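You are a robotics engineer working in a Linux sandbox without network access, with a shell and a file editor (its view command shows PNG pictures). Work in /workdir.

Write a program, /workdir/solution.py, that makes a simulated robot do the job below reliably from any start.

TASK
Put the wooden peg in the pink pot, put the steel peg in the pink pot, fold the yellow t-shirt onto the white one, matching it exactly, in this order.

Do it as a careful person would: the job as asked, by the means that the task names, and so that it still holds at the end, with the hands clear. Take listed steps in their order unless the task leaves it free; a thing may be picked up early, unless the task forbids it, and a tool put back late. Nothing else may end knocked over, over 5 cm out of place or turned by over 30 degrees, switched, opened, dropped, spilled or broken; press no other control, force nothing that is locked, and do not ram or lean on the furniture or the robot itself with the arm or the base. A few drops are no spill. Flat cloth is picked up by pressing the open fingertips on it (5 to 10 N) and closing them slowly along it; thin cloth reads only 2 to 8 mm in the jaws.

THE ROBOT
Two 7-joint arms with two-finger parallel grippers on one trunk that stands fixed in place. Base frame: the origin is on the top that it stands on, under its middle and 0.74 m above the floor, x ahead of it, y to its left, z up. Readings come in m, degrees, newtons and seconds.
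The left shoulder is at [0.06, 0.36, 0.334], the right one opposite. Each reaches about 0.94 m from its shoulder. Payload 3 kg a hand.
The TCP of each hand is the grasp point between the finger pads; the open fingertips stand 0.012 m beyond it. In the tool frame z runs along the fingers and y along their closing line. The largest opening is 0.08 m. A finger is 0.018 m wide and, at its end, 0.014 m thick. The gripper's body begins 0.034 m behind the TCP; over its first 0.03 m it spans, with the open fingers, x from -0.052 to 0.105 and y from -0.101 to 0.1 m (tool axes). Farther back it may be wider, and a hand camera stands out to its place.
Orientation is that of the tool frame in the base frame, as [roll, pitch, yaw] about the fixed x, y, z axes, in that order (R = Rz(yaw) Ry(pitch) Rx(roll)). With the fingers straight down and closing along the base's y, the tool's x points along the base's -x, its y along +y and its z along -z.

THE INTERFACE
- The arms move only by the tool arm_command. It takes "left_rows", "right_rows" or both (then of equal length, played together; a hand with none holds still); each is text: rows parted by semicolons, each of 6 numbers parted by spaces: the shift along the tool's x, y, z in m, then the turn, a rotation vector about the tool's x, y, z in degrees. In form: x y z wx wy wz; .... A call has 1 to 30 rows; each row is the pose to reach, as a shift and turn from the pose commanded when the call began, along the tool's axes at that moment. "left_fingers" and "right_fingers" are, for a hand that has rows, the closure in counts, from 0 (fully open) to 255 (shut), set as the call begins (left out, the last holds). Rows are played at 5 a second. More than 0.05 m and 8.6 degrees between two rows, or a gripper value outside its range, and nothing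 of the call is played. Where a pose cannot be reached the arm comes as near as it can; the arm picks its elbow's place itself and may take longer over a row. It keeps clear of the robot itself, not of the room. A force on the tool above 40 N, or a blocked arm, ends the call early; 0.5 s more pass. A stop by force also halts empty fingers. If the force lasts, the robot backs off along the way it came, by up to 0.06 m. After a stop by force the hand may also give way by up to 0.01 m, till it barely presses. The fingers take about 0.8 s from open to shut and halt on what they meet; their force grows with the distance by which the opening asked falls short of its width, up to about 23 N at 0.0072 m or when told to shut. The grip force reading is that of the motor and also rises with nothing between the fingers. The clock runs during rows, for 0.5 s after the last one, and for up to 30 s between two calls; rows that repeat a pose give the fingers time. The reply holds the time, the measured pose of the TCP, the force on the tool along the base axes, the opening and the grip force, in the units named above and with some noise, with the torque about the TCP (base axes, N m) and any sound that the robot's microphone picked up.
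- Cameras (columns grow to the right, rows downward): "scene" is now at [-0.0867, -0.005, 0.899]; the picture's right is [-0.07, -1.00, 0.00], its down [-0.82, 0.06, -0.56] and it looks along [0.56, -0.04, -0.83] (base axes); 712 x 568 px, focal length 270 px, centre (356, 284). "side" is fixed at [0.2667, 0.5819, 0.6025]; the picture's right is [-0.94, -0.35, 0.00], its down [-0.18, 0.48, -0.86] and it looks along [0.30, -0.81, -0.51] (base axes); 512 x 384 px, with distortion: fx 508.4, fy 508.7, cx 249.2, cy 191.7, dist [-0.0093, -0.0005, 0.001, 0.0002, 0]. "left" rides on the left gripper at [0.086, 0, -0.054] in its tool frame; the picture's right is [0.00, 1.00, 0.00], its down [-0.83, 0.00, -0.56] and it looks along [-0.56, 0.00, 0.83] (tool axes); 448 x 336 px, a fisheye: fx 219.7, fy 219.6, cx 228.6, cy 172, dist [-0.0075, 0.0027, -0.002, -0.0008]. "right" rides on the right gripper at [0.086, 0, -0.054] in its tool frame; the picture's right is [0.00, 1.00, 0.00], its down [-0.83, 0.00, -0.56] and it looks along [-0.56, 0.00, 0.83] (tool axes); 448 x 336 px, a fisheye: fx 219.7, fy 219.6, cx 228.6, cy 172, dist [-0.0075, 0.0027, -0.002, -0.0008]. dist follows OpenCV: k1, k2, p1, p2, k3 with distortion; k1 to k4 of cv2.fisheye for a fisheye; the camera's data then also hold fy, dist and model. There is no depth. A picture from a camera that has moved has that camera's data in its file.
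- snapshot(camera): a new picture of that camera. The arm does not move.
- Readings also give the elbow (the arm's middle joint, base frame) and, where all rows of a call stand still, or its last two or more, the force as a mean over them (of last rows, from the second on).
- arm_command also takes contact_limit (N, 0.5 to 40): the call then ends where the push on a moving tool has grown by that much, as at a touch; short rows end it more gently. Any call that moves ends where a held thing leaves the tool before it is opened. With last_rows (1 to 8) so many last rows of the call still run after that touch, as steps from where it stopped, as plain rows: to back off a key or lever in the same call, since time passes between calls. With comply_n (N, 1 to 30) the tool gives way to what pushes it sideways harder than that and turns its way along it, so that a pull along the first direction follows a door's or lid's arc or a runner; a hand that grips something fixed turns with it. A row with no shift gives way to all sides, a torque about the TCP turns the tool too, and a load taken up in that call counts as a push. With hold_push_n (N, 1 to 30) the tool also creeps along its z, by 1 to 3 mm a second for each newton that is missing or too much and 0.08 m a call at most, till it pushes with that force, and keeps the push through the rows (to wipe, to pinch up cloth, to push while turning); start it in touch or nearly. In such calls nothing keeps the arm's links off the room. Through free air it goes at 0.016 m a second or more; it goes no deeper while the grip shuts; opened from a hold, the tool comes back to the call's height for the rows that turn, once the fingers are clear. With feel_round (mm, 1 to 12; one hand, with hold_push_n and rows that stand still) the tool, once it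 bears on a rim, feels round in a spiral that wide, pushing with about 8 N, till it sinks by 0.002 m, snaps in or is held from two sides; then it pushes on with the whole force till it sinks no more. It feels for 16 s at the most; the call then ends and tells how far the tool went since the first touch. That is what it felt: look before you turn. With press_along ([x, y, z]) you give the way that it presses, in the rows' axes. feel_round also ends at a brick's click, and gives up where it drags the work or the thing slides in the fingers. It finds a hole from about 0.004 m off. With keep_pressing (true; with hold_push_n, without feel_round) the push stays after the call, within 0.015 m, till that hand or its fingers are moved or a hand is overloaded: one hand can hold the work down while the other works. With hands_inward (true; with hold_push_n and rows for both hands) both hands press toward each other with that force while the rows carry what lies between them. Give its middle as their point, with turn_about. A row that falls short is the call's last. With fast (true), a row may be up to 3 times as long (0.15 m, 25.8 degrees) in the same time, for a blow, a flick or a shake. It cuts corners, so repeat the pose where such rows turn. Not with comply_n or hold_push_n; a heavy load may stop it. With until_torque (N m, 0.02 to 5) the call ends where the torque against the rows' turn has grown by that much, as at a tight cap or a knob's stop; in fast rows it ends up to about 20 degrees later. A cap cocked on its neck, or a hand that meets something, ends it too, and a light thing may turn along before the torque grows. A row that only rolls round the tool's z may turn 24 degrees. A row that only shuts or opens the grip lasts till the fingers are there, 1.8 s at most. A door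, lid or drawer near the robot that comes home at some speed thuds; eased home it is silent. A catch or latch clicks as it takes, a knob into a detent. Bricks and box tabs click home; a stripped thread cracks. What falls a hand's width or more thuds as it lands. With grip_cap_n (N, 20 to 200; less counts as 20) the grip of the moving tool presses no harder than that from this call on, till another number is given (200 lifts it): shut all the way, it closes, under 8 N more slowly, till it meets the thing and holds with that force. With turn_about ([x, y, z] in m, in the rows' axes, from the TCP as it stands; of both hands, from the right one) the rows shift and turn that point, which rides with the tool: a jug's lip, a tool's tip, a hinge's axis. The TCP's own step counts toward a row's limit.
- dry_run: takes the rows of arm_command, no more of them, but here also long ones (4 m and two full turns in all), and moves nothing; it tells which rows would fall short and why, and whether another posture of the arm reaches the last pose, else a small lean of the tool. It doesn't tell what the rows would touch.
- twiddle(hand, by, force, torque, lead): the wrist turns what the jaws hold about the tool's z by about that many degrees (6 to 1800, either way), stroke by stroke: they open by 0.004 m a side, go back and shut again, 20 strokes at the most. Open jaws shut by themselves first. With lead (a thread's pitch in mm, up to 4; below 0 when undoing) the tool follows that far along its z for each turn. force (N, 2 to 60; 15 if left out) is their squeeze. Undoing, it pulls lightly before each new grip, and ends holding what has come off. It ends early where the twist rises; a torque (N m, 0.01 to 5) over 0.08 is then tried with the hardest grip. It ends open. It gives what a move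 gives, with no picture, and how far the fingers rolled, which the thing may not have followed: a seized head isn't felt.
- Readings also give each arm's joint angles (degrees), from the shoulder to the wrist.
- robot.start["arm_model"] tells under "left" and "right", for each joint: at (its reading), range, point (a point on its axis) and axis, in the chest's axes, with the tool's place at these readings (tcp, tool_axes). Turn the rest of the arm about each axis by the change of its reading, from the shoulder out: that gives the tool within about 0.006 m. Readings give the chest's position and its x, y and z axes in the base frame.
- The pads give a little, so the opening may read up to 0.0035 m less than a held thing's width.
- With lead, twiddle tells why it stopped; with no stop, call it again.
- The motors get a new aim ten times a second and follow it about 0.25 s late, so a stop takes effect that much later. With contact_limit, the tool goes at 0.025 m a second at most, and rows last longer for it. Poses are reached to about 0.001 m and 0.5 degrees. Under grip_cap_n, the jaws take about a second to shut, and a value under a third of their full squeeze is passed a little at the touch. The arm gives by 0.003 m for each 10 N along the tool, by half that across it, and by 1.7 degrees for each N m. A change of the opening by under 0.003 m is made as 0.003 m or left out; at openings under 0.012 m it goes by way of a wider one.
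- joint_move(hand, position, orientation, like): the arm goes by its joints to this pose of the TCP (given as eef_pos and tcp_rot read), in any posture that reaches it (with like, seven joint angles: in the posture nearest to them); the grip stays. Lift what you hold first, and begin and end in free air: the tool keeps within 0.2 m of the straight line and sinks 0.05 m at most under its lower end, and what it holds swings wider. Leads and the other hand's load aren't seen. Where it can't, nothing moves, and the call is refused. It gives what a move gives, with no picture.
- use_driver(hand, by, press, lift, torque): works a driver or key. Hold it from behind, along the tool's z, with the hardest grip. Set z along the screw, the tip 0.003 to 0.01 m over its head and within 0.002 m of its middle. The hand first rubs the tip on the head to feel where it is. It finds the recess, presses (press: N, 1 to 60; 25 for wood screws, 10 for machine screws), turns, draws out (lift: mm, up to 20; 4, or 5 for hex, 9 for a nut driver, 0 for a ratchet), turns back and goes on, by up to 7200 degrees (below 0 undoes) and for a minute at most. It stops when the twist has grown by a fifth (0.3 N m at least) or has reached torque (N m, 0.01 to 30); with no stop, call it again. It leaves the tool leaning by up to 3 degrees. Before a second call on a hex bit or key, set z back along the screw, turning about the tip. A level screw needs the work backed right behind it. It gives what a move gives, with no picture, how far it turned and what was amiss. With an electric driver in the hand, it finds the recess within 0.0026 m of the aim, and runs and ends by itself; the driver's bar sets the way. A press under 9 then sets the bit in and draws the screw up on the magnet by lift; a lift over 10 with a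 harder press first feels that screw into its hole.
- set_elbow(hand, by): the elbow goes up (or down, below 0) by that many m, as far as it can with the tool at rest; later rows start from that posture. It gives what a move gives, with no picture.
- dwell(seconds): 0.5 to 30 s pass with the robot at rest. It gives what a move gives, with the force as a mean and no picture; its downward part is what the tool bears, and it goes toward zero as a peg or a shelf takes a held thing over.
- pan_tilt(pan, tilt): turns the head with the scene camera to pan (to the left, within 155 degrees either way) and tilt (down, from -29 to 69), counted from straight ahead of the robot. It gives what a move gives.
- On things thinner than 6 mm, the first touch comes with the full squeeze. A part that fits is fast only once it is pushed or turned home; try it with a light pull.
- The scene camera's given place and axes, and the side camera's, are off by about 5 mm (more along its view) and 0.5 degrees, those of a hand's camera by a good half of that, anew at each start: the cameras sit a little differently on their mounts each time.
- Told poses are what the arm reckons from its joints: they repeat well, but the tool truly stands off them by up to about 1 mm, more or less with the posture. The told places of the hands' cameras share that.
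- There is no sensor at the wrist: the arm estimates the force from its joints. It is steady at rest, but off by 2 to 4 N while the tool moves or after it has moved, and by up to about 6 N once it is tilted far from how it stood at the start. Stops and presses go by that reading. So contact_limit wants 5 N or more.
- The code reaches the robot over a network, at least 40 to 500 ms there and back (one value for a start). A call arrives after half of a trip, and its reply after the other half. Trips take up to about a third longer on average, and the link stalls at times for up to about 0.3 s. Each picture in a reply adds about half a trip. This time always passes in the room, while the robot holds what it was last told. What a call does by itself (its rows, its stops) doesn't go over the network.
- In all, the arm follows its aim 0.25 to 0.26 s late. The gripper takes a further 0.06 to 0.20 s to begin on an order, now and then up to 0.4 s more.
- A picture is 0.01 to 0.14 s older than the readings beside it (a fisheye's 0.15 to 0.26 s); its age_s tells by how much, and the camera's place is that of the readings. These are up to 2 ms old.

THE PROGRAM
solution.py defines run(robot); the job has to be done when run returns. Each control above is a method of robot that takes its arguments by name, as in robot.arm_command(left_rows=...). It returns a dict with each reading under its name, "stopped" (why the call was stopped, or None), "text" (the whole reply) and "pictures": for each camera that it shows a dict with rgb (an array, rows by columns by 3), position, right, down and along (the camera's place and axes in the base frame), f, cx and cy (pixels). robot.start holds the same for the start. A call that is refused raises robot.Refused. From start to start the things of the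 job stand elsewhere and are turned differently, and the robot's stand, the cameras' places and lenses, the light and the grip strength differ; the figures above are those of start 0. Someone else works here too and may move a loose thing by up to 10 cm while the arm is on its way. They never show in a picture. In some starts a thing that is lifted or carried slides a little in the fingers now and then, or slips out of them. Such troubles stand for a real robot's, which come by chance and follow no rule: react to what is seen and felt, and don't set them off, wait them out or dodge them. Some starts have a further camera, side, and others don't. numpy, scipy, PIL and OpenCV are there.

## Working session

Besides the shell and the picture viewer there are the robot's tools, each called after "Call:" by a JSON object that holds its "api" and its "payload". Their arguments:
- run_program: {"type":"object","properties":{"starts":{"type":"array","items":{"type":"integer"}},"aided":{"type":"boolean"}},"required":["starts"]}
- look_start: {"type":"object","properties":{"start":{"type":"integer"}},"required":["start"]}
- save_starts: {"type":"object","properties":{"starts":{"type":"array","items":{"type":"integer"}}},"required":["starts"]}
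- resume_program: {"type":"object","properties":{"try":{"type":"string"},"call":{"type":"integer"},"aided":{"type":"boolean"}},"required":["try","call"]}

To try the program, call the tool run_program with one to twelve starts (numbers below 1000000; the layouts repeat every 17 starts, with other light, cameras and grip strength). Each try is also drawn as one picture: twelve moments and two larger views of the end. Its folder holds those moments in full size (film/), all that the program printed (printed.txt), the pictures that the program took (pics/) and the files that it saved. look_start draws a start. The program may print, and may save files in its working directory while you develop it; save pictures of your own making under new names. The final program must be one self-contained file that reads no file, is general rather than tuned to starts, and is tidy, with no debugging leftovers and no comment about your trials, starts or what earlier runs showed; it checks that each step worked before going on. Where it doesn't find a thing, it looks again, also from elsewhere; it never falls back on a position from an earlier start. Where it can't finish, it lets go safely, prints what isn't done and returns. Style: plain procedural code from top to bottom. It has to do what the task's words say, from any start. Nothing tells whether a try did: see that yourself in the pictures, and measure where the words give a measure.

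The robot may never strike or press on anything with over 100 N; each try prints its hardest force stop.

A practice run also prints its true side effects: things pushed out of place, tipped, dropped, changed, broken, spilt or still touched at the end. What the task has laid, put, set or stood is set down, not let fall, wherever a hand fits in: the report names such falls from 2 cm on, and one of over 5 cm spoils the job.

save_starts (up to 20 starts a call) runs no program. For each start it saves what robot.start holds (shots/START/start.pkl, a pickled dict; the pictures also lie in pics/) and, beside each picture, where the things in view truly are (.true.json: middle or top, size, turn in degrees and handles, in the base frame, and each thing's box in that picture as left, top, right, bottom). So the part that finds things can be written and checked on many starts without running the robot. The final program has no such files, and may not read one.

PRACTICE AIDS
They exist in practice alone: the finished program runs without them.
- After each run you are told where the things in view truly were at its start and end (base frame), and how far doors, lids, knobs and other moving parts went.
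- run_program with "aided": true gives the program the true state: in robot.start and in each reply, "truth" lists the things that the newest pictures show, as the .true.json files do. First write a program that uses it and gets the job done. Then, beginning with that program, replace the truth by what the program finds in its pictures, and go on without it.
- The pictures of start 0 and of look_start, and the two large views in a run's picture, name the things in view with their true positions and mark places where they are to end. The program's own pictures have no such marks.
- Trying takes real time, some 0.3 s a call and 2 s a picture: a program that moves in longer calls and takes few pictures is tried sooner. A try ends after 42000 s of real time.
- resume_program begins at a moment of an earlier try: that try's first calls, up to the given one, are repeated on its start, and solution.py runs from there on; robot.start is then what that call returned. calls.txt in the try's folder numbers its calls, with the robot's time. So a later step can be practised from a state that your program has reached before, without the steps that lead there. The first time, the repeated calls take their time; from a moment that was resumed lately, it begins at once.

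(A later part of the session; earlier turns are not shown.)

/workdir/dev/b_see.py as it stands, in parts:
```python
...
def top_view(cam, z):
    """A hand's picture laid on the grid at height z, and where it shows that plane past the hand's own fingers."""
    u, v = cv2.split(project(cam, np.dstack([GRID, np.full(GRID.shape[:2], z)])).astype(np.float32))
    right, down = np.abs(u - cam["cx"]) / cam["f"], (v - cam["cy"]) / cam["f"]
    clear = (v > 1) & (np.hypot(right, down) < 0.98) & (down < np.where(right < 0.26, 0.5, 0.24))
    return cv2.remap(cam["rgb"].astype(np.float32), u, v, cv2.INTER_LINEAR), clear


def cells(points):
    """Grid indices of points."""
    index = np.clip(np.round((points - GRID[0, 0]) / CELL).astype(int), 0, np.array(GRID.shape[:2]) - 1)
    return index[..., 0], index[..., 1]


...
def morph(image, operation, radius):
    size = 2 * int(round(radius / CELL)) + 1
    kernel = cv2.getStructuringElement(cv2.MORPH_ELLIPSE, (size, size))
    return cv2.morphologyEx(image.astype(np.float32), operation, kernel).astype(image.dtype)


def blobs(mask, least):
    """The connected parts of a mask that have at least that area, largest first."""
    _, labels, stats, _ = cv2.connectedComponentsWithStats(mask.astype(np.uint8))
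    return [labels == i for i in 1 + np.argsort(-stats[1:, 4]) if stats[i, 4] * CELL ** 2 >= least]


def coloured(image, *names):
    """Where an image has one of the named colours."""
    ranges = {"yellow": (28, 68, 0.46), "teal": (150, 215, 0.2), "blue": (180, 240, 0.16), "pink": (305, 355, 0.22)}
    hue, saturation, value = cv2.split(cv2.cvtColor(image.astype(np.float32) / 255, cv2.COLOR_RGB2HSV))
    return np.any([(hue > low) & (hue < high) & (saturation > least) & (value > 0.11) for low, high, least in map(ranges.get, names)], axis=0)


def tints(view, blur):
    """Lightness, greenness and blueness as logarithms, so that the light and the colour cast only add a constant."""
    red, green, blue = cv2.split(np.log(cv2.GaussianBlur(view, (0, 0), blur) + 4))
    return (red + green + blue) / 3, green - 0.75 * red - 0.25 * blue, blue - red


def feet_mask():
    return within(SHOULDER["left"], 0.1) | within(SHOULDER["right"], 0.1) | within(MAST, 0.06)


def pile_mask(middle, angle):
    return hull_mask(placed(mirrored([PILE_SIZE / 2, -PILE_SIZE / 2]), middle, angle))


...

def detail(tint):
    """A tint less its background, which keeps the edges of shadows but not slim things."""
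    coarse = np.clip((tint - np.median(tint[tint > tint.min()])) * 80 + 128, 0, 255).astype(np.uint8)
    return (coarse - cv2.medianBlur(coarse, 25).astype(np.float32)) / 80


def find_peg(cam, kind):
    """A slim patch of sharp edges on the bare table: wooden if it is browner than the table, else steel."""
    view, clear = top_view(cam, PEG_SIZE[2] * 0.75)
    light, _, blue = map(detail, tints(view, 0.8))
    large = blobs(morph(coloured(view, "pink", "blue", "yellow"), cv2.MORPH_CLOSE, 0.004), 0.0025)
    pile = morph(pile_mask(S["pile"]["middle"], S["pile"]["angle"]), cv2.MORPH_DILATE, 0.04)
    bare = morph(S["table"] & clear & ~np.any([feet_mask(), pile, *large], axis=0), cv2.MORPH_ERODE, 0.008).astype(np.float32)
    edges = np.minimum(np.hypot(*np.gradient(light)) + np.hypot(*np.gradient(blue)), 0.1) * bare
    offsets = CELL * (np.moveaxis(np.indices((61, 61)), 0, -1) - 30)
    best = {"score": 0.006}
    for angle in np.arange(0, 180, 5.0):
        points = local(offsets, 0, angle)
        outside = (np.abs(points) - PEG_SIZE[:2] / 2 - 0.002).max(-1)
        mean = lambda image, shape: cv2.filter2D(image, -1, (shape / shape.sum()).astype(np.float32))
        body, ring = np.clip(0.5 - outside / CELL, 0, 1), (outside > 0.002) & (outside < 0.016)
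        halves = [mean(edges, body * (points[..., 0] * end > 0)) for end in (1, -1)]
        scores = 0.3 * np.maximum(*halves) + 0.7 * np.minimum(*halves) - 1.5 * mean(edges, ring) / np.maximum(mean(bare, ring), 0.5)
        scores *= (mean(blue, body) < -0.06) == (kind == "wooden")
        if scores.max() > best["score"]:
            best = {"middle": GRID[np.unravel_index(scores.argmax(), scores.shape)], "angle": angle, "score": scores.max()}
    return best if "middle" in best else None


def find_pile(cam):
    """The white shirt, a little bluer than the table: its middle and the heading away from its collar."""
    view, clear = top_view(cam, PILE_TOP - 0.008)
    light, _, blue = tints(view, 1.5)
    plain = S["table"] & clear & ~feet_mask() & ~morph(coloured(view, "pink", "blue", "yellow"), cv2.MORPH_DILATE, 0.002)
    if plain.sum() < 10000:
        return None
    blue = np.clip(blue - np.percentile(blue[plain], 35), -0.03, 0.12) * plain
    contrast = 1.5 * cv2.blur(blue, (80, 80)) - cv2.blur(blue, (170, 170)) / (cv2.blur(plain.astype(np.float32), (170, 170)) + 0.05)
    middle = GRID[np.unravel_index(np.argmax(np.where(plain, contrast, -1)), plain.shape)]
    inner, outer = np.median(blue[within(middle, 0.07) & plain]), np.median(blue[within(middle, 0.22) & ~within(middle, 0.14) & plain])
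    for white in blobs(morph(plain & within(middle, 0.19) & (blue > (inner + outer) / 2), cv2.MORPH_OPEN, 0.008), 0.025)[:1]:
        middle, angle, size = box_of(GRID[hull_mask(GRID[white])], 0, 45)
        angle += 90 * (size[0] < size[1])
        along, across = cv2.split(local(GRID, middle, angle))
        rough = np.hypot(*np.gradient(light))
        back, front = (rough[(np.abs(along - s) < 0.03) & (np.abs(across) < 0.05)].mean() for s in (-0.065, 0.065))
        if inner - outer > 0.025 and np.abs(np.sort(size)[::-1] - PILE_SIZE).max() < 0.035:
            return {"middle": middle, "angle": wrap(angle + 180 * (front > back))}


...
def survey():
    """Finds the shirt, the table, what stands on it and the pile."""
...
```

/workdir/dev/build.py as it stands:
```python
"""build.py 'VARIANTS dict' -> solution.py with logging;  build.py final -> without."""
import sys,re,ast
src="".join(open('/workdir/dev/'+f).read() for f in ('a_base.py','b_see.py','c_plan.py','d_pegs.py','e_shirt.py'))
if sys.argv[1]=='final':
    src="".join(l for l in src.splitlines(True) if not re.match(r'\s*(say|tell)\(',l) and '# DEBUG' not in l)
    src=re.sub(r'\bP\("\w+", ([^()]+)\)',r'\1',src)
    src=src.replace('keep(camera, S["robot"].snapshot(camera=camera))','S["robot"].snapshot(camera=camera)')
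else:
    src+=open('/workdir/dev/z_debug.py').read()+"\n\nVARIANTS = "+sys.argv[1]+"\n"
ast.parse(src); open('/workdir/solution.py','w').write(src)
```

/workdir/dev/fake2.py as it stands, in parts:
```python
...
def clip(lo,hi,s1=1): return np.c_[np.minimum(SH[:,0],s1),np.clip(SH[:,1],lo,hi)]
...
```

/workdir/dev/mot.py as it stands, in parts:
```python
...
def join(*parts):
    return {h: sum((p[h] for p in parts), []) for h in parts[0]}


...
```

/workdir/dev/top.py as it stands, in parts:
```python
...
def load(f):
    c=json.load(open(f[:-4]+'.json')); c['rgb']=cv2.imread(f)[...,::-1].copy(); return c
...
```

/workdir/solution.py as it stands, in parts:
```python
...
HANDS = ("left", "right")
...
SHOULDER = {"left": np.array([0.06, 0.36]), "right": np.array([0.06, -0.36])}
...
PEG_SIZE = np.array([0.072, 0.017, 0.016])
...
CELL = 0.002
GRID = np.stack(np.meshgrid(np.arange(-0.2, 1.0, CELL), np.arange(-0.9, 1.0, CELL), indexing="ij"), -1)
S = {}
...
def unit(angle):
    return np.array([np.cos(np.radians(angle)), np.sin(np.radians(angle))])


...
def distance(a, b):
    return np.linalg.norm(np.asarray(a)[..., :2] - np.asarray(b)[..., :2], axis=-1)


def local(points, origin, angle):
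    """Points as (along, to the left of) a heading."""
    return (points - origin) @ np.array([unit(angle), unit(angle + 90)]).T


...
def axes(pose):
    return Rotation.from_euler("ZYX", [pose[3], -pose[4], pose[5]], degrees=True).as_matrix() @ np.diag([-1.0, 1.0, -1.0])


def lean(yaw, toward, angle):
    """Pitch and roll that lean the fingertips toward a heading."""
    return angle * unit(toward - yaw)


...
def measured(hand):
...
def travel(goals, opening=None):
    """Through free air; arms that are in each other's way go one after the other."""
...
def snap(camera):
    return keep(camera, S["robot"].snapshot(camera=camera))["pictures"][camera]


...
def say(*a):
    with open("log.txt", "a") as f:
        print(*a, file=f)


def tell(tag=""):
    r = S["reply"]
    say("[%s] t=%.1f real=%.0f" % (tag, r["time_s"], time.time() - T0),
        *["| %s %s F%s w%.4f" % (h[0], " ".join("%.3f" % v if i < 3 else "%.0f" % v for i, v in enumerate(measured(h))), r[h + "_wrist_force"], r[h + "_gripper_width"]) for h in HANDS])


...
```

View /workdir/v/m.png

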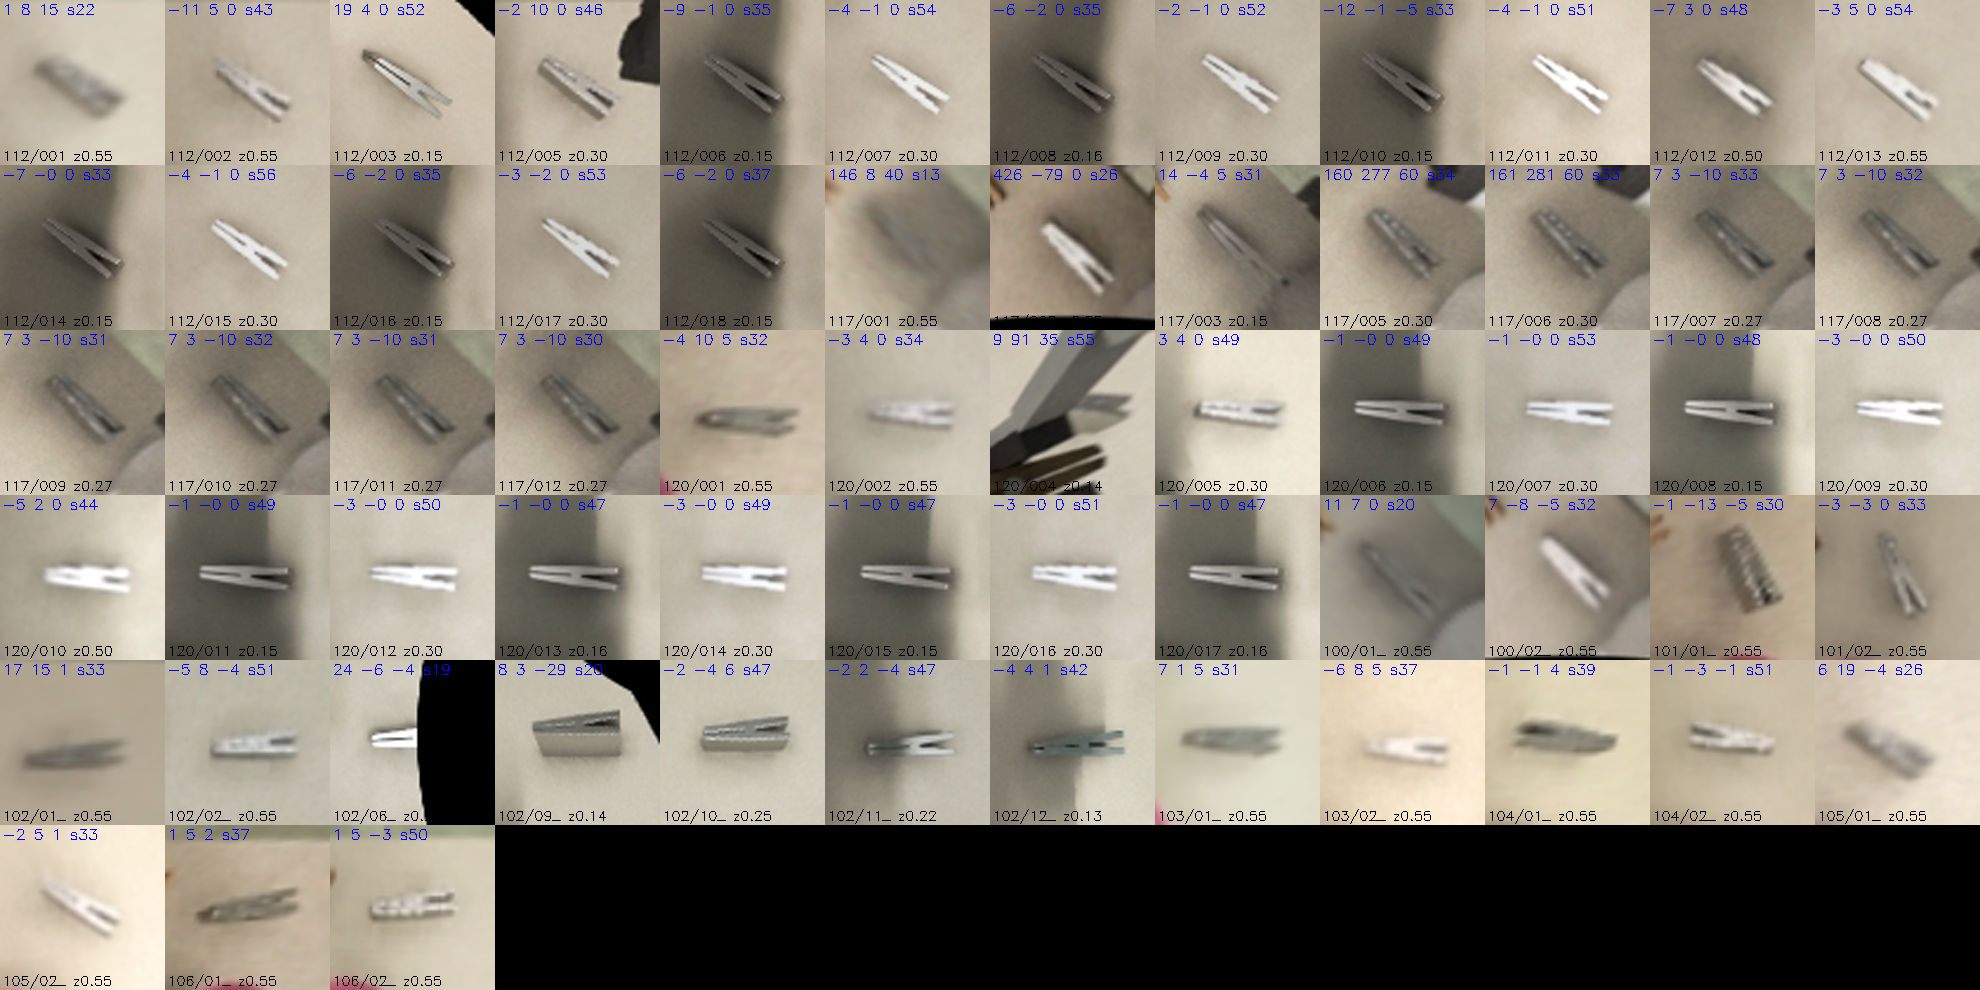

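```bash
cd /workdir && python3 - <<'EOF'
p='dev/b_see.py'; s=open(p).read()
a=s.index('def detail'); b=s.index('def find_pile')
s=s[:a]+'''def detail(tint):
    """A tint less its background, which takes shadows away but not slim things."""
    coarse = np.clip((tint - np.median(tint)) * 70 + 128, 0, 255).astype(np.uint8)
    return (coarse - cv2.medianBlur(coarse, 25).astype(np.float32)) / 70


def find_peg(cam, kind):
    """A slim patch of sharp edges on the bare table: wooden if it is browner than the table, else steel."""
    view, clear = top_view(cam, PEG_SIZE[2] * 0.75)
    light, _, blue = tints(view, 0.8)
    if not (S["table"] & clear).any():
        return None
    dark = morph(light < np.percentile(light[S["table"] & clear], 70) - 1.15, cv2.MORPH_OPEN, 0.01)
    large = blobs(morph(coloured(view, "pink", "blue", "yellow"), cv2.MORPH_CLOSE, 0.004), 0.0025)
    pile = morph(pile_mask(S["pile"]["middle"], S["pile"]["angle"]), cv2.MORPH_DILATE, 0.04)
    bare = morph(S["table"] & clear & ~np.any([feet_mask(), pile, dark, *large], axis=0), cv2.MORPH_ERODE, 0.008)
    window = ndimage.find_objects((S["table"] & clear).astype(int))[0]
    light, blue, bare = detail(light[window]), detail(blue[window]), bare[window]
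    edges = np.minimum(np.hypot(*np.gradient(light)) + np.hypot(*np.gradient(blue)), 0.1)
    mean = lambda image, shape: cv2.filter2D(image, -1, (shape / shape.sum()).astype(np.float32))
    best = {"score": 0.012}
    for angle in np.arange(0, 180, 6.0):
        along, across = cv2.split(local(CELL * (np.moveaxis(np.indices((65, 65)), 0, -1) - 32), 0, angle))
        outside = np.maximum(np.abs(along) - PEG_SIZE[0] / 2, np.abs(across) - PEG_SIZE[1] / 2) - 0.002
        body, ring = np.clip(0.5 - outside / CELL, 0, 1), (outside > 0.002) * (outside < 0.016) * (1 + 3 * (np.abs(across) < 0.01))
        halves = [mean(edges * bare, body * (along * end > 0)) for end in (1, -1)]
        scores = 0.3 * np.maximum(*halves) + 0.7 * np.minimum(*halves) - 1.5 * mean(edges, ring)
        scores *= (mean(blue, body) < -0.06) == (kind == "wooden")
        if scores.max() > best["score"]:
            best = {"middle": GRID[window][np.unravel_index(scores.argmax(), scores.shape)], "angle": angle, "score": scores.max()}
    return best if "middle" in best else None


'''+s[b:]
open(p,'w').write(s)
EOF
python3 dev/build.py '{"all":{"pegs_only":True}}'; cp solution.py /tmp/sol_a.py
cat > dev/t10.py <<'EOF'
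import sys,pickle,glob,json,os; sys.path[:0]=['/workdir','/workdir/dev']
runs=[os.path.abspath(r) for r in sys.argv[1:]]
os.chdir('/tmp')
import solution as M
from solution import *
M.say=lambda *a:None
for r in runs:
    fs=sorted(glob.glob(f'{r}/shot*.pkl'))
    D=[pickle.load(open(f,'rb')) for f in fs]
    it=iter([d['cam'] for d in D[:2]]*3)
    M.travel=lambda *a:True; M.snap=lambda h: next(it)
    survey(); T={}
    for kind in ('wooden','steel'):
        out=[]
        for f,d in list(zip(fs,D))[:9]:
            for t in d['truth'] or []: T[t['name'].split()[0]]=t
            cam=d['cam']
            if cam.get('model')!='fisheye' or kind not in T: continue
            t=T[kind]; c=np.array(t['centre'][:2])
            vis=t['centre'][2]<0.009 and top_view(cam,0.008)[1][cells(c)]
            p=find_peg(cam,kind)
            out.append(('' if vis else '~')+('none' if p is None else '%.0f/s%.0f'%(1000*distance(p['middle'],c),1000*p['score'])))
        print(r[-3:],kind,*out)
EOF
time python3 dev/t10.py runs/012_start{112,117,120} runs/010_start10{0,1,3,4,5,6,7,8,9}
cat >> solution.py <<'EOF'


def run(robot):
    S.update(robot=robot, reply=robot.start, moving=[], away=None, covered=0.0, table=np.ones(GRID.shape[:2], bool))
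    S["aim"] = {hand: measured(hand) for hand in HANDS}
    peg = np.array([0.151, -0.259])
    def dry(hand, poses):
        origin, back = S["aim"][hand], axes(S["aim"][hand]).T
        steps = [(*back @ (np.array(p) - origin)[:3], *Rotation.from_matrix(back @ axes(p)).as_rotvec(degrees=True)) for p in poses]
        r = robot.dry_run(**{hand + "_rows": "; ".join("%.5f %.5f %.5f %.3f %.3f %.3f" % s for s in steps)})
        return r
    for h in (-25, -60, -100):
        travel({"right": [*(SHOULDER["right"] + 0.4 * unit(h)), 0.45, h, 0, 0]})
        tell("right %d" % h)
        for yaw in (-135, 45):
            travel({"left": [0.3, -0.06, 0.12, yaw, 0, 0]}, 0.05)
            for toward, tilt in ((0, 0), (-135, 8), (-135, 15), (-135, 25), (-90, 15), (-90, 25), (180, 15)):
                l = lean(yaw, toward, tilt)
                r = dry("left", [[0.22, -0.18, 0.08, yaw, *l], [*peg, 0.06, yaw, *l], [*peg, 0.016, yaw, *l]])
                say(h, yaw, toward, tilt, {k: v for k, v in r.items() if k != "pictures"})
    snap("scene")
    travel({"left": [0.45, 0.3, 0.3, 0, 0, 0]})
    travel({"right": [0.35, -0.15, 0.1, 45, 0, 0]})
    for tilt in (20, 35, 50):
        r = dry("right", [[0.25, -0.2, 0.08, 45, -tilt, 0], [*peg, 0.02, 45, -tilt, 0]])
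        say("right", tilt, r["text"])
EOF
```

```text
112 wooden 11/s51 9/s68 1/s48 ~none ~none ~none ~none ~none ~none
112 steel 16/s21 11/s43 15/s45 ~none 11/s46 6/s39 4/s55 6/s38 2/s53
117 wooden 6/s44 8/s60 1/s53 ~none ~none ~none ~none ~none ~none
117 steel 86/s17 529/s20 17/s28 ~none 6/s29 4/s29 5/s20 8/s23 6/s20
120 wooden 10/s46 5/s63 3/s58 ~none ~225/s19 ~none ~none ~none ~none
120 steel 10/s28 5/s34 ~174/s16 none 5/s51 1/s49 3/s54 1/s49 3/s51
100 wooden 8/s49 14/s66
100 steel 145/s18 9/s25
101 wooden 9/s25 7/s67
101 steel 13/s34 4/s33
103 wooden 7/s49 10/s63
103 steel 9/s25 9/s38
104 wooden 5/s59 4/s49
104 steel 1/s35 3/s51
105 wooden 13/s46 4/s65
105 steel 19/s28 7/s34
106 wooden 7/s49 4/s62
106 steel 5/s29 5/s53
107 wooden 8/s44 8/s63
107 steel 8/s28 9/s48
108 wooden 6/s53 10/s65
108 steel 9/s28 9/s34
109 wooden 4/s54 6/s53
109 steel 3/s25 9/s40
real	1m20.827s
user	1m19.812s
sys	0m1.990s
```

Call:
{"api": "run_program", "payload": {"starts": [117], "aided": true}}

```text
start 117: the program ran to its end; ended at 61 s after 62 calls; force stops 0; side effects: none; picture: runs/013_start117/film.png
truly, at the start (base frame, m): wooden peg middle [0.219, -0.171, 0.008], turned 38.0 degrees; pink pot middle [0.083, -0.096, 0.025], turned 38.0 degrees; steel peg middle [0.151, -0.259, 0.008], turned 45.0 degrees; yellow t-shirt middle [0.338, 0.102, 0.032], its own corners (two of the hem, then the upper outer ends) [[0.397, 0.049, 0.001], [0.34, 0.094, 0.001], [0.372, 0.206, 0.001], [0.322, 0.009, 0.001]], the middle of its top edge [0.294, 0.177, 0.005], 20% lying open; folded white t-shirt middle [0.636, 0.349, 0.031], turned 46.0 degrees; folded blue t-shirt middle [0.634, 0.346, 0.01], turned 44.0 degrees
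truly, at the end (base frame, m): wooden peg middle [0.219, -0.171, 0.008], turned 38.0 degrees; pink pot middle [0.083, -0.096, 0.025], turned 38.0 degrees; steel peg middle [0.151, -0.259, 0.008], turned 45.0 degrees; yellow t-shirt middle [0.338, 0.102, 0.032], its own corners (two of the hem, then the upper outer ends) [[0.397, 0.049, 0.001], [0.34, 0.094, 0.001], [0.372, 0.206, 0.001], [0.322, 0.009, 0.001]], the middle of its top edge [0.294, 0.177, 0.005], 20% lying open; folded white t-shirt middle [0.636, 0.349, 0.031], turned 46.0 degrees; folded blue t-shirt middle [0.634, 0.346, 0.01], turned 44.0 degrees; blue washing trug middle [0.457, 0.617, 0.043], turned -45.0 degrees
```

```bash
cd /workdir && cut -c1-420 runs/013_start117/log.txt
```

```text
[right -25] t=1.8 real=5 | l 0.619 0.092 0.283 0 -0 0 F[0.6, -0.5, -0.3] w0.0800 | r 0.422 -0.529 0.450 -25 0 0 F[-1.3, 1.6, -0.3] w0.0800
-25 -135 0 0 {'stopped': None, 'text': 'left hand would fall short: row 2, 3 (row 2: the arm would meet the other arm; short by 0.034 m and 0.0 degrees; no clear posture reaches the last pose from here; it does with the tool turned by [-21.0, 21.0, 0.0] degrees about the base axes)', 'left hand would fall short': 'row 2, 3 (row 2: the arm would meet the other arm; short by 0.034 m and 0.0 degrees; no clear posture re
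-25 -135 -135 8 {'stopped': None, 'text': "left hand would fall short: row 2, 3 (row 2: the arm would meet the robot's body; short by 0.016 m and 0.0 degrees; no clear posture reaches the last pose from here; it does with the tool turned by [-11.0, 11.0, 0.0] degrees about the base axes)", 'left hand would fall short': "row 2, 3 (row 2: the arm would meet the robot's body; short by 0.016 m and 0.0 degrees; no clear p
-25 -135 -135 15 {'stopped': None, 'text': "left hand would fall short: row 2, 3 (row 2: the arm would meet the robot's body; short by 0.009 m and 0.0 degrees; no clear posture reaches the last pose from here; it does with the tool turned by [-15.0, 0.0, 3.0] degrees about the base axes)", 'left hand would fall short': "row 2, 3 (row 2: the arm would meet the robot's body; short by 0.009 m and 0.0 degrees; no clear p
-25 -135 -135 25 {'stopped': None, 'text': 'every row is in reach', 'every row is in reach': '', 'truth': [{'name': 'wooden peg', 'centre': [0.219, -0.171, 0.008], 'size': [0.072, 0.019, 0.016], 'yaw': 38.0, 'tilt': 0, 'foot_top_z': [0.0, 0.016]}, {'name': 'pink pot', 'centre': [0.083, -0.096, 0.025], 'size': [0.11, 0.11, 0.051], 'yaw': 38.0, 'tilt': 0, 'foot_top_z': [0.0, 0.051]}, {'name': 'steel peg', 'centre': [0.
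-25 -135 -90 15 {'stopped': None, 'text': "left hand would fall short: row 2, 3 (row 2: the arm would meet the robot's body; short by 0.013 m and 0.0 degrees; no clear posture reaches the last pose from here; it does with the tool turned by [-11.0, 10.0, -3.0] degrees about the base axes)", 'left hand would fall short': "row 2, 3 (row 2: the arm would meet the robot's body; short by 0.013 m and 0.0 degrees; no clear 
-25 -135 -90 25 {'stopped': None, 'text': "left hand would fall short: row 2, 3 (row 2: the arm would meet the robot's body; short by 0.006 m and 0.0 degrees; no clear posture reaches the last pose from here; it does with the tool turned by [-15.0, -1.0, 0.0] degrees about the base axes)", 'left hand would fall short': "row 2, 3 (row 2: the arm would meet the robot's body; short by 0.006 m and 0.0 degrees; no clear p
-25 -135 180 15 {'stopped': None, 'text': "left hand would fall short: row 2, 3 (row 2: the arm would meet the robot's body; short by 0.013 m and 0.0 degrees; no clear posture reaches the last pose from here; it does with the tool turned by [-10.0, 11.0, 3.0] degrees about the base axes)", 'left hand would fall short': "row 2, 3 (row 2: the arm would meet the robot's body; short by 0.013 m and 0.0 degrees; no clear p
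-25 45 0 0 {'stopped': None, 'text': "left hand would fall short: row 2, 3 (row 2: the arm would meet the robot's body; short by 0.082 m and 0.0 degrees; no clear posture reaches the last pose from here)", 'left hand would fall short': "row 2, 3 (row 2: the arm would meet the robot's body; short by 0.082 m and 0.0 degrees; no clear posture reaches the last pose from here)", 'truth': [{'name': 'wooden peg', 'centre': 
-25 45 -135 8 {'stopped': None, 'text': "left hand would fall short: row 2, 3 (row 2: the arm would meet the robot's body; short by 0.067 m and 0.0 degrees; no clear posture reaches the last pose from here)", 'left hand would fall short': "row 2, 3 (row 2: the arm would meet the robot's body; short by 0.067 m and 0.0 degrees; no clear posture reaches the last pose from here)", 'truth': [{'name': 'wooden peg', 'centre
-25 45 -135 15 {'stopped': None, 'text': "left hand would fall short: row 2, 3 (row 2: the arm would meet the robot's body; short by 0.053 m and 0.0 degrees; no clear posture reaches the last pose from here)", 'left hand would fall short': "row 2, 3 (row 2: the arm would meet the robot's body; short by 0.053 m and 0.0 degrees; no clear posture reaches the last pose from here)", 'truth': [{'name': 'wooden peg', 'centr
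-25 45 -135 25 {'stopped': None, 'text': "left hand would fall short: row 2, 3 (row 2: the arm would meet the robot's body; short by 0.036 m and 0.0 degrees; no clear posture reaches the last pose from here; it does with the tool turned by [-29.0, 1.0, 9.0] degrees about the base axes)", 'left hand would fall short': "row 2, 3 (row 2: the arm would meet the robot's body; short by 0.036 m and 0.0 degrees; no clear pos
-25 45 -90 15 {'stopped': None, 'text': "left hand would fall short: row 2, 3 (row 2: the arm would meet the robot's body; short by 0.061 m and 0.0 degrees; no clear posture reaches the last pose from here)", 'left hand would fall short': "row 2, 3 (row 2: the arm would meet the robot's body; short by 0.061 m and 0.0 degrees; no clear posture reaches the last pose from here)", 'truth': [{'name': 'wooden peg', 'centre
-25 45 -90 25 {'stopped': None, 'text': "left hand would fall short: row 2, 3 (row 2: the arm would meet the robot's body; short by 0.047 m and 0.0 degrees; no clear posture reaches the last pose from here; it does with the tool turned by [-22.0, 18.0, -9.0] degrees about the base axes)", 'left hand would fall short': "row 2, 3 (row 2: the arm would meet the robot's body; short by 0.047 m and 0.0 degrees; no clear po
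-25 45 180 15 {'stopped': None, 'text': "left hand would fall short: row 2, 3 (row 2: the arm would meet the robot's body; short by 0.062 m and 0.0 degrees; no clear posture reaches the last pose from here)", 'left hand would fall short': "row 2, 3 (row 2: the arm would meet the robot's body; short by 0.062 m and 0.0 degrees; no clear posture reaches the last pose from here)", 'truth': [{'name': 'wooden peg', 'centre
[right -60] t=17.8 real=66 | l 0.299 -0.060 0.120 45 0 -0 F[1.7, 0.0, 1.1] w0.0499 | r 0.261 -0.706 0.450 -60 0 -0 F[-1.1, -0.4, 0.9] w0.0800
-60 -135 0 0 {'stopped': None, 'text': 'left hand would fall short: row 2, 3 (row 2: the arm would meet the other arm; short by 0.052 m and 0.0 degrees; no clear posture reaches the last pose from here; it does with the tool turned by [-21.0, 21.0, 0.0] degrees about the base axes)', 'left hand would fall short': 'row 2, 3 (row 2: the arm would meet the other arm; short by 0.052 m and 0.0 degrees; no clear posture re
-60 -135 -135 8 {'stopped': None, 'text': "left hand would fall short: row 2, 3 (row 2: the arm would meet the robot's body; short by 0.016 m and 0.0 degrees; no clear posture reaches the last pose from here; it does with the tool turned by [-11.0, 11.0, 0.0] degrees about the base axes)", 'left hand would fall short': "row 2, 3 (row 2: the arm would meet the robot's body; short by 0.016 m and 0.0 degrees; no clear p
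-60 -135 -135 15 {'stopped': None, 'text': "left hand would fall short: row 2, 3 (row 2: the arm would meet the robot's body; short by 0.009 m and 0.0 degrees; no clear posture reaches the last pose from here; it does with the tool turned by [-15.0, 0.0, 3.0] degrees about the base axes)", 'left hand would fall short': "row 2, 3 (row 2: the arm would meet the robot's body; short by 0.009 m and 0.0 degrees; no clear p
-60 -135 -135 25 {'stopped': None, 'text': 'every row is in reach', 'every row is in reach': '', 'truth': [{'name': 'wooden peg', 'centre': [0.219, -0.171, 0.008], 'size': [0.072, 0.019, 0.016], 'yaw': 38.0, 'tilt': 0, 'foot_top_z': [0.0, 0.016]}, {'name': 'pink pot', 'centre': [0.083, -0.096, 0.025], 'size': [0.11, 0.11, 0.051], 'yaw': 38.0, 'tilt': 0, 'foot_top_z': [0.0, 0.051]}, {'name': 'steel peg', 'centre': [0.
-60 -135 -90 15 {'stopped': None, 'text': "left hand would fall short: row 2, 3 (row 2: the arm would meet the robot's body; short by 0.013 m and 0.0 degrees; no clear posture reaches the last pose from here; it does with the tool turned by [-11.0, 10.0, -3.0] degrees about the base axes)", 'left hand would fall short': "row 2, 3 (row 2: the arm would meet the robot's body; short by 0.013 m and 0.0 degrees; no clear 
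-60 -135 -90 25 {'stopped': None, 'text': "left hand would fall short: row 2, 3 (row 2: the arm would meet the robot's body; short by 0.006 m and 0.0 degrees; no clear posture reaches the last pose from here; it does with the tool turned by [-15.0, -1.0, 0.0] degrees about the base axes)", 'left hand would fall short': "row 2, 3 (row 2: the arm would meet the robot's body; short by 0.006 m and 0.0 degrees; no clear p
-60 -135 180 15 {'stopped': None, 'text': "left hand would fall short: row 2, 3 (row 2: the arm would meet the robot's body; short by 0.013 m and 0.0 degrees; no clear posture reaches the last pose from here; it does with the tool turned by [-10.0, 11.0, 3.0] degrees about the base axes)", 'left hand would fall short': "row 2, 3 (row 2: the arm would meet the robot's body; short by 0.013 m and 0.0 degrees; no clear p
-60 45 0 0 {'stopped': None, 'text': "left hand would fall short: row 2, 3 (row 2: the arm would meet the robot's body; short by 0.082 m and 0.0 degrees; no clear posture reaches the last pose from here)", 'left hand would fall short': "row 2, 3 (row 2: the arm would meet the robot's body; short by 0.082 m and 0.0 degrees; no clear posture reaches the last pose from here)", 'truth': [{'name': 'wooden peg', 'centre': 
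-60 45 -135 8 {'stopped': None, 'text': "left hand would fall short: row 2, 3 (row 2: the arm would meet the robot's body; short by 0.067 m and 0.0 degrees; no clear posture reaches the last pose from here)", 'left hand would fall short': "row 2, 3 (row 2: the arm would meet the robot's body; short by 0.067 m and 0.0 degrees; no clear posture reaches the last pose from here)", 'truth': [{'name': 'wooden peg', 'centre
-60 45 -135 15 {'stopped': None, 'text': "left hand would fall short: row 2, 3 (row 2: the arm would meet the robot's body; short by 0.053 m and 0.0 degrees; no clear posture reaches the last pose from here)", 'left hand would fall short': "row 2, 3 (row 2: the arm would meet the robot's body; short by 0.053 m and 0.0 degrees; no clear posture reaches the last pose from here)", 'truth': [{'name': 'wooden peg', 'centr
-60 45 -135 25 {'stopped': None, 'text': "left hand would fall short: row 2, 3 (row 2: the arm would meet the robot's body; short by 0.036 m and 0.0 degrees; no clear posture reaches the last pose from here; it does with the tool turned by [-29.0, 1.0, 9.0] degrees about the base axes)", 'left hand would fall short': "row 2, 3 (row 2: the arm would meet the robot's body; short by 0.036 m and 0.0 degrees; no clear pos
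-60 45 -90 15 {'stopped': None, 'text': "left hand would fall short: row 2, 3 (row 2: the arm would meet the robot's body; short by 0.061 m and 0.0 degrees; no clear posture reaches the last pose from here)", 'left hand would fall short': "row 2, 3 (row 2: the arm would meet the robot's body; short by 0.061 m and 0.0 degrees; no clear posture reaches the last pose from here)", 'truth': [{'name': 'wooden peg', 'centre
-60 45 -90 25 {'stopped': None, 'text': "left hand would fall short: row 2, 3 (row 2: the arm would meet the robot's body; short by 0.047 m and 0.0 degrees; no clear posture reaches the last pose from here; it does with the tool turned by [-22.0, 18.0, -9.0] degrees about the base axes)", 'left hand would fall short': "row 2, 3 (row 2: the arm would meet the robot's body; short by 0.047 m and 0.0 degrees; no clear po
-60 45 180 15 {'stopped': None, 'text': "left hand would fall short: row 2, 3 (row 2: the arm would meet the robot's body; short by 0.062 m and 0.0 degrees; no clear posture reaches the last pose from here)", 'left hand would fall short': "row 2, 3 (row 2: the arm would meet the robot's body; short by 0.062 m and 0.0 degrees; no clear posture reaches the last pose from here)", 'truth': [{'name': 'wooden peg', 'centre
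[right -100] t=35.0 real=136 | l 0.300 -0.060 0.120 45 -0 0 F[-0.6, -0.8, 1.3] w0.0499 | r -0.009 -0.753 0.449 -100 -0 0 F[-0.4, -0.4, 0.0] w0.0800
-100 -135 0 0 {'stopped': None, 'text': 'left hand would fall short: row 2, 3 (row 2: the arm would meet the other arm; short by 0.055 m and 0.0 degrees; no clear posture reaches the last pose from here; it does with the tool turned by [-21.0, 21.0, 0.0] degrees about the base axes)', 'left hand would fall short': 'row 2, 3 (row 2: the arm would meet the other arm; short by 0.055 m and 0.0 degrees; no clear posture r
-100 -135 -135 8 {'stopped': None, 'text': 'left hand would fall short: row 2, 3 (row 2: the arm would meet the other arm; short by 0.018 m and 0.0 degrees; no clear posture reaches the last pose from here; it does with the tool turned by [-11.0, 11.0, 0.0] degrees about the base axes)', 'left hand would fall short': 'row 2, 3 (row 2: the arm would meet the other arm; short by 0.018 m and 0.0 degrees; no clear postur
-100 -135 -135 15 {'stopped': None, 'text': "left hand would fall short: row 2, 3 (row 2: the arm would meet the robot's body; short by 0.009 m and 0.0 degrees; no clear posture reaches the last pose from here; it does with the tool turned by [-15.0, 0.0, 3.0] degrees about the base axes)", 'left hand would fall short': "row 2, 3 (row 2: the arm would meet the robot's body; short by 0.009 m and 0.0 degrees; no clear 
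-100 -135 -135 25 {'stopped': None, 'text': 'every row is in reach', 'every row is in reach': '', 'truth': [{'name': 'wooden peg', 'centre': [0.219, -0.171, 0.008], 'size': [0.072, 0.019, 0.016], 'yaw': 38.0, 'tilt': 0, 'foot_top_z': [0.0, 0.016]}, {'name': 'pink pot', 'centre': [0.083, -0.096, 0.025], 'size': [0.11, 0.11, 0.051], 'yaw': 38.0, 'tilt': 0, 'foot_top_z': [0.0, 0.051]}, {'name': 'steel peg', 'centre': [0
-100 -135 -90 15 {'stopped': None, 'text': "left hand would fall short: row 2, 3 (row 2: the arm would meet the robot's body; short by 0.013 m and 0.0 degrees; no clear posture reaches the last pose from here; it does with the tool turned by [-11.0, 10.0, -3.0] degrees about the base axes)", 'left hand would fall short': "row 2, 3 (row 2: the arm would meet the robot's body; short by 0.013 m and 0.0 degrees; no clear
-100 -135 -90 25 {'stopped': None, 'text': "left hand would fall short: row 2, 3 (row 2: the arm would meet the robot's body; short by 0.006 m and 0.0 degrees; no clear posture reaches the last pose from here; it does with the tool turned by [-15.0, -1.0, 0.0] degrees about the base axes)", 'left hand would fall short': "row 2, 3 (row 2: the arm would meet the robot's body; short by 0.006 m and 0.0 degrees; no clear 
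-100 -135 180 15 {'stopped': None, 'text': "left hand would fall short: row 2, 3 (row 2: the arm would meet the robot's body; short by 0.013 m and 0.0 degrees; no clear posture reaches the last pose from here; it does with the tool turned by [-10.0, 11.0, 3.0] degrees about the base axes)", 'left hand would fall short': "row 2, 3 (row 2: the arm would meet the robot's body; short by 0.013 m and 0.0 degrees; no clear 
-100 45 0 0 {'stopped': None, 'text': "left hand would fall short: row 2, 3 (row 2: the arm would meet the robot's body; short by 0.082 m and 0.0 degrees; no clear posture reaches the last pose from here)", 'left hand would fall short': "row 2, 3 (row 2: the arm would meet the robot's body; short by 0.082 m and 0.0 degrees; no clear posture reaches the last pose from here)", 'truth': [{'name': 'wooden peg', 'centre':
-100 45 -135 8 {'stopped': None, 'text': "left hand would fall short: row 2, 3 (row 2: the arm would meet the robot's body; short by 0.067 m and 0.0 degrees; no clear posture reaches the last pose from here)", 'left hand would fall short': "row 2, 3 (row 2: the arm would meet the robot's body; short by 0.067 m and 0.0 degrees; no clear posture reaches the last pose from here)", 'truth': [{'name': 'wooden peg', 'centr
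-100 45 -135 15 {'stopped': None, 'text': "left hand would fall short: row 2, 3 (row 2: the arm would meet the robot's body; short by 0.053 m and 0.0 degrees; no clear posture reaches the last pose from here)", 'left hand would fall short': "row 2, 3 (row 2: the arm would meet the robot's body; short by 0.053 m and 0.0 degrees; no clear posture reaches the last pose from here)", 'truth': [{'name': 'wooden peg', 'cent
-100 45 -135 25 {'stopped': None, 'text': "left hand would fall short: row 2, 3 (row 2: the arm would meet the robot's body; short by 0.036 m and 0.0 degrees; no clear posture reaches the last pose from here; it does with the tool turned by [-29.0, 1.0, 9.0] degrees about the base axes)", 'left hand would fall short': "row 2, 3 (row 2: the arm would meet the robot's body; short by 0.036 m and 0.0 degrees; no clear po
-100 45 -90 15 {'stopped': None, 'text': "left hand would fall short: row 2, 3 (row 2: the arm would meet the robot's body; short by 0.061 m and 0.0 degrees; no clear posture reaches the last pose from here)", 'left hand would fall short': "row 2, 3 (row 2: the arm would meet the robot's body; short by 0.061 m and 0.0 degrees; no clear posture reaches the last pose from here)", 'truth': [{'name': 'wooden peg', 'centr
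-100 45 -90 25 {'stopped': None, 'text': "left hand would fall short: row 2, 3 (row 2: the arm would meet the robot's body; short by 0.047 m and 0.0 degrees; no clear posture reaches the last pose from here; it does with the tool turned by [-22.0, 18.0, -9.0] degrees about the base axes)", 'left hand would fall short': "row 2, 3 (row 2: the arm would meet the robot's body; short by 0.047 m and 0.0 degrees; no clear p
-100 45 180 15 {'stopped': None, 'text': "left hand would fall short: row 2, 3 (row 2: the arm would meet the robot's body; short by 0.062 m and 0.0 degrees; no clear posture reaches the last pose from here)", 'left hand would fall short': "row 2, 3 (row 2: the arm would meet the robot's body; short by 0.062 m and 0.0 degrees; no clear posture reaches the last pose from here)", 'truth': [{'name': 'wooden peg', 'centr
   shot 1 scene
right 20 right hand would fall short: row 2 (row 2: the arm would meet the robot's body; short by 0.057 m and 0.0 degrees; no clear posture reaches the last pose from here; it does with the tool turned by [-21.0, 21.0, 0.0] degrees about the base axes)
right 35 right hand would fall short: row 2 (row 2: the arm would meet the robot's body; short by 0.023 m and 0.0 degrees; no clear posture reaches the last pose from here; it does with the tool turned by [-11.0, 11.0, 0.0] degrees about the base axes)
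right 50 every row is in reach
```

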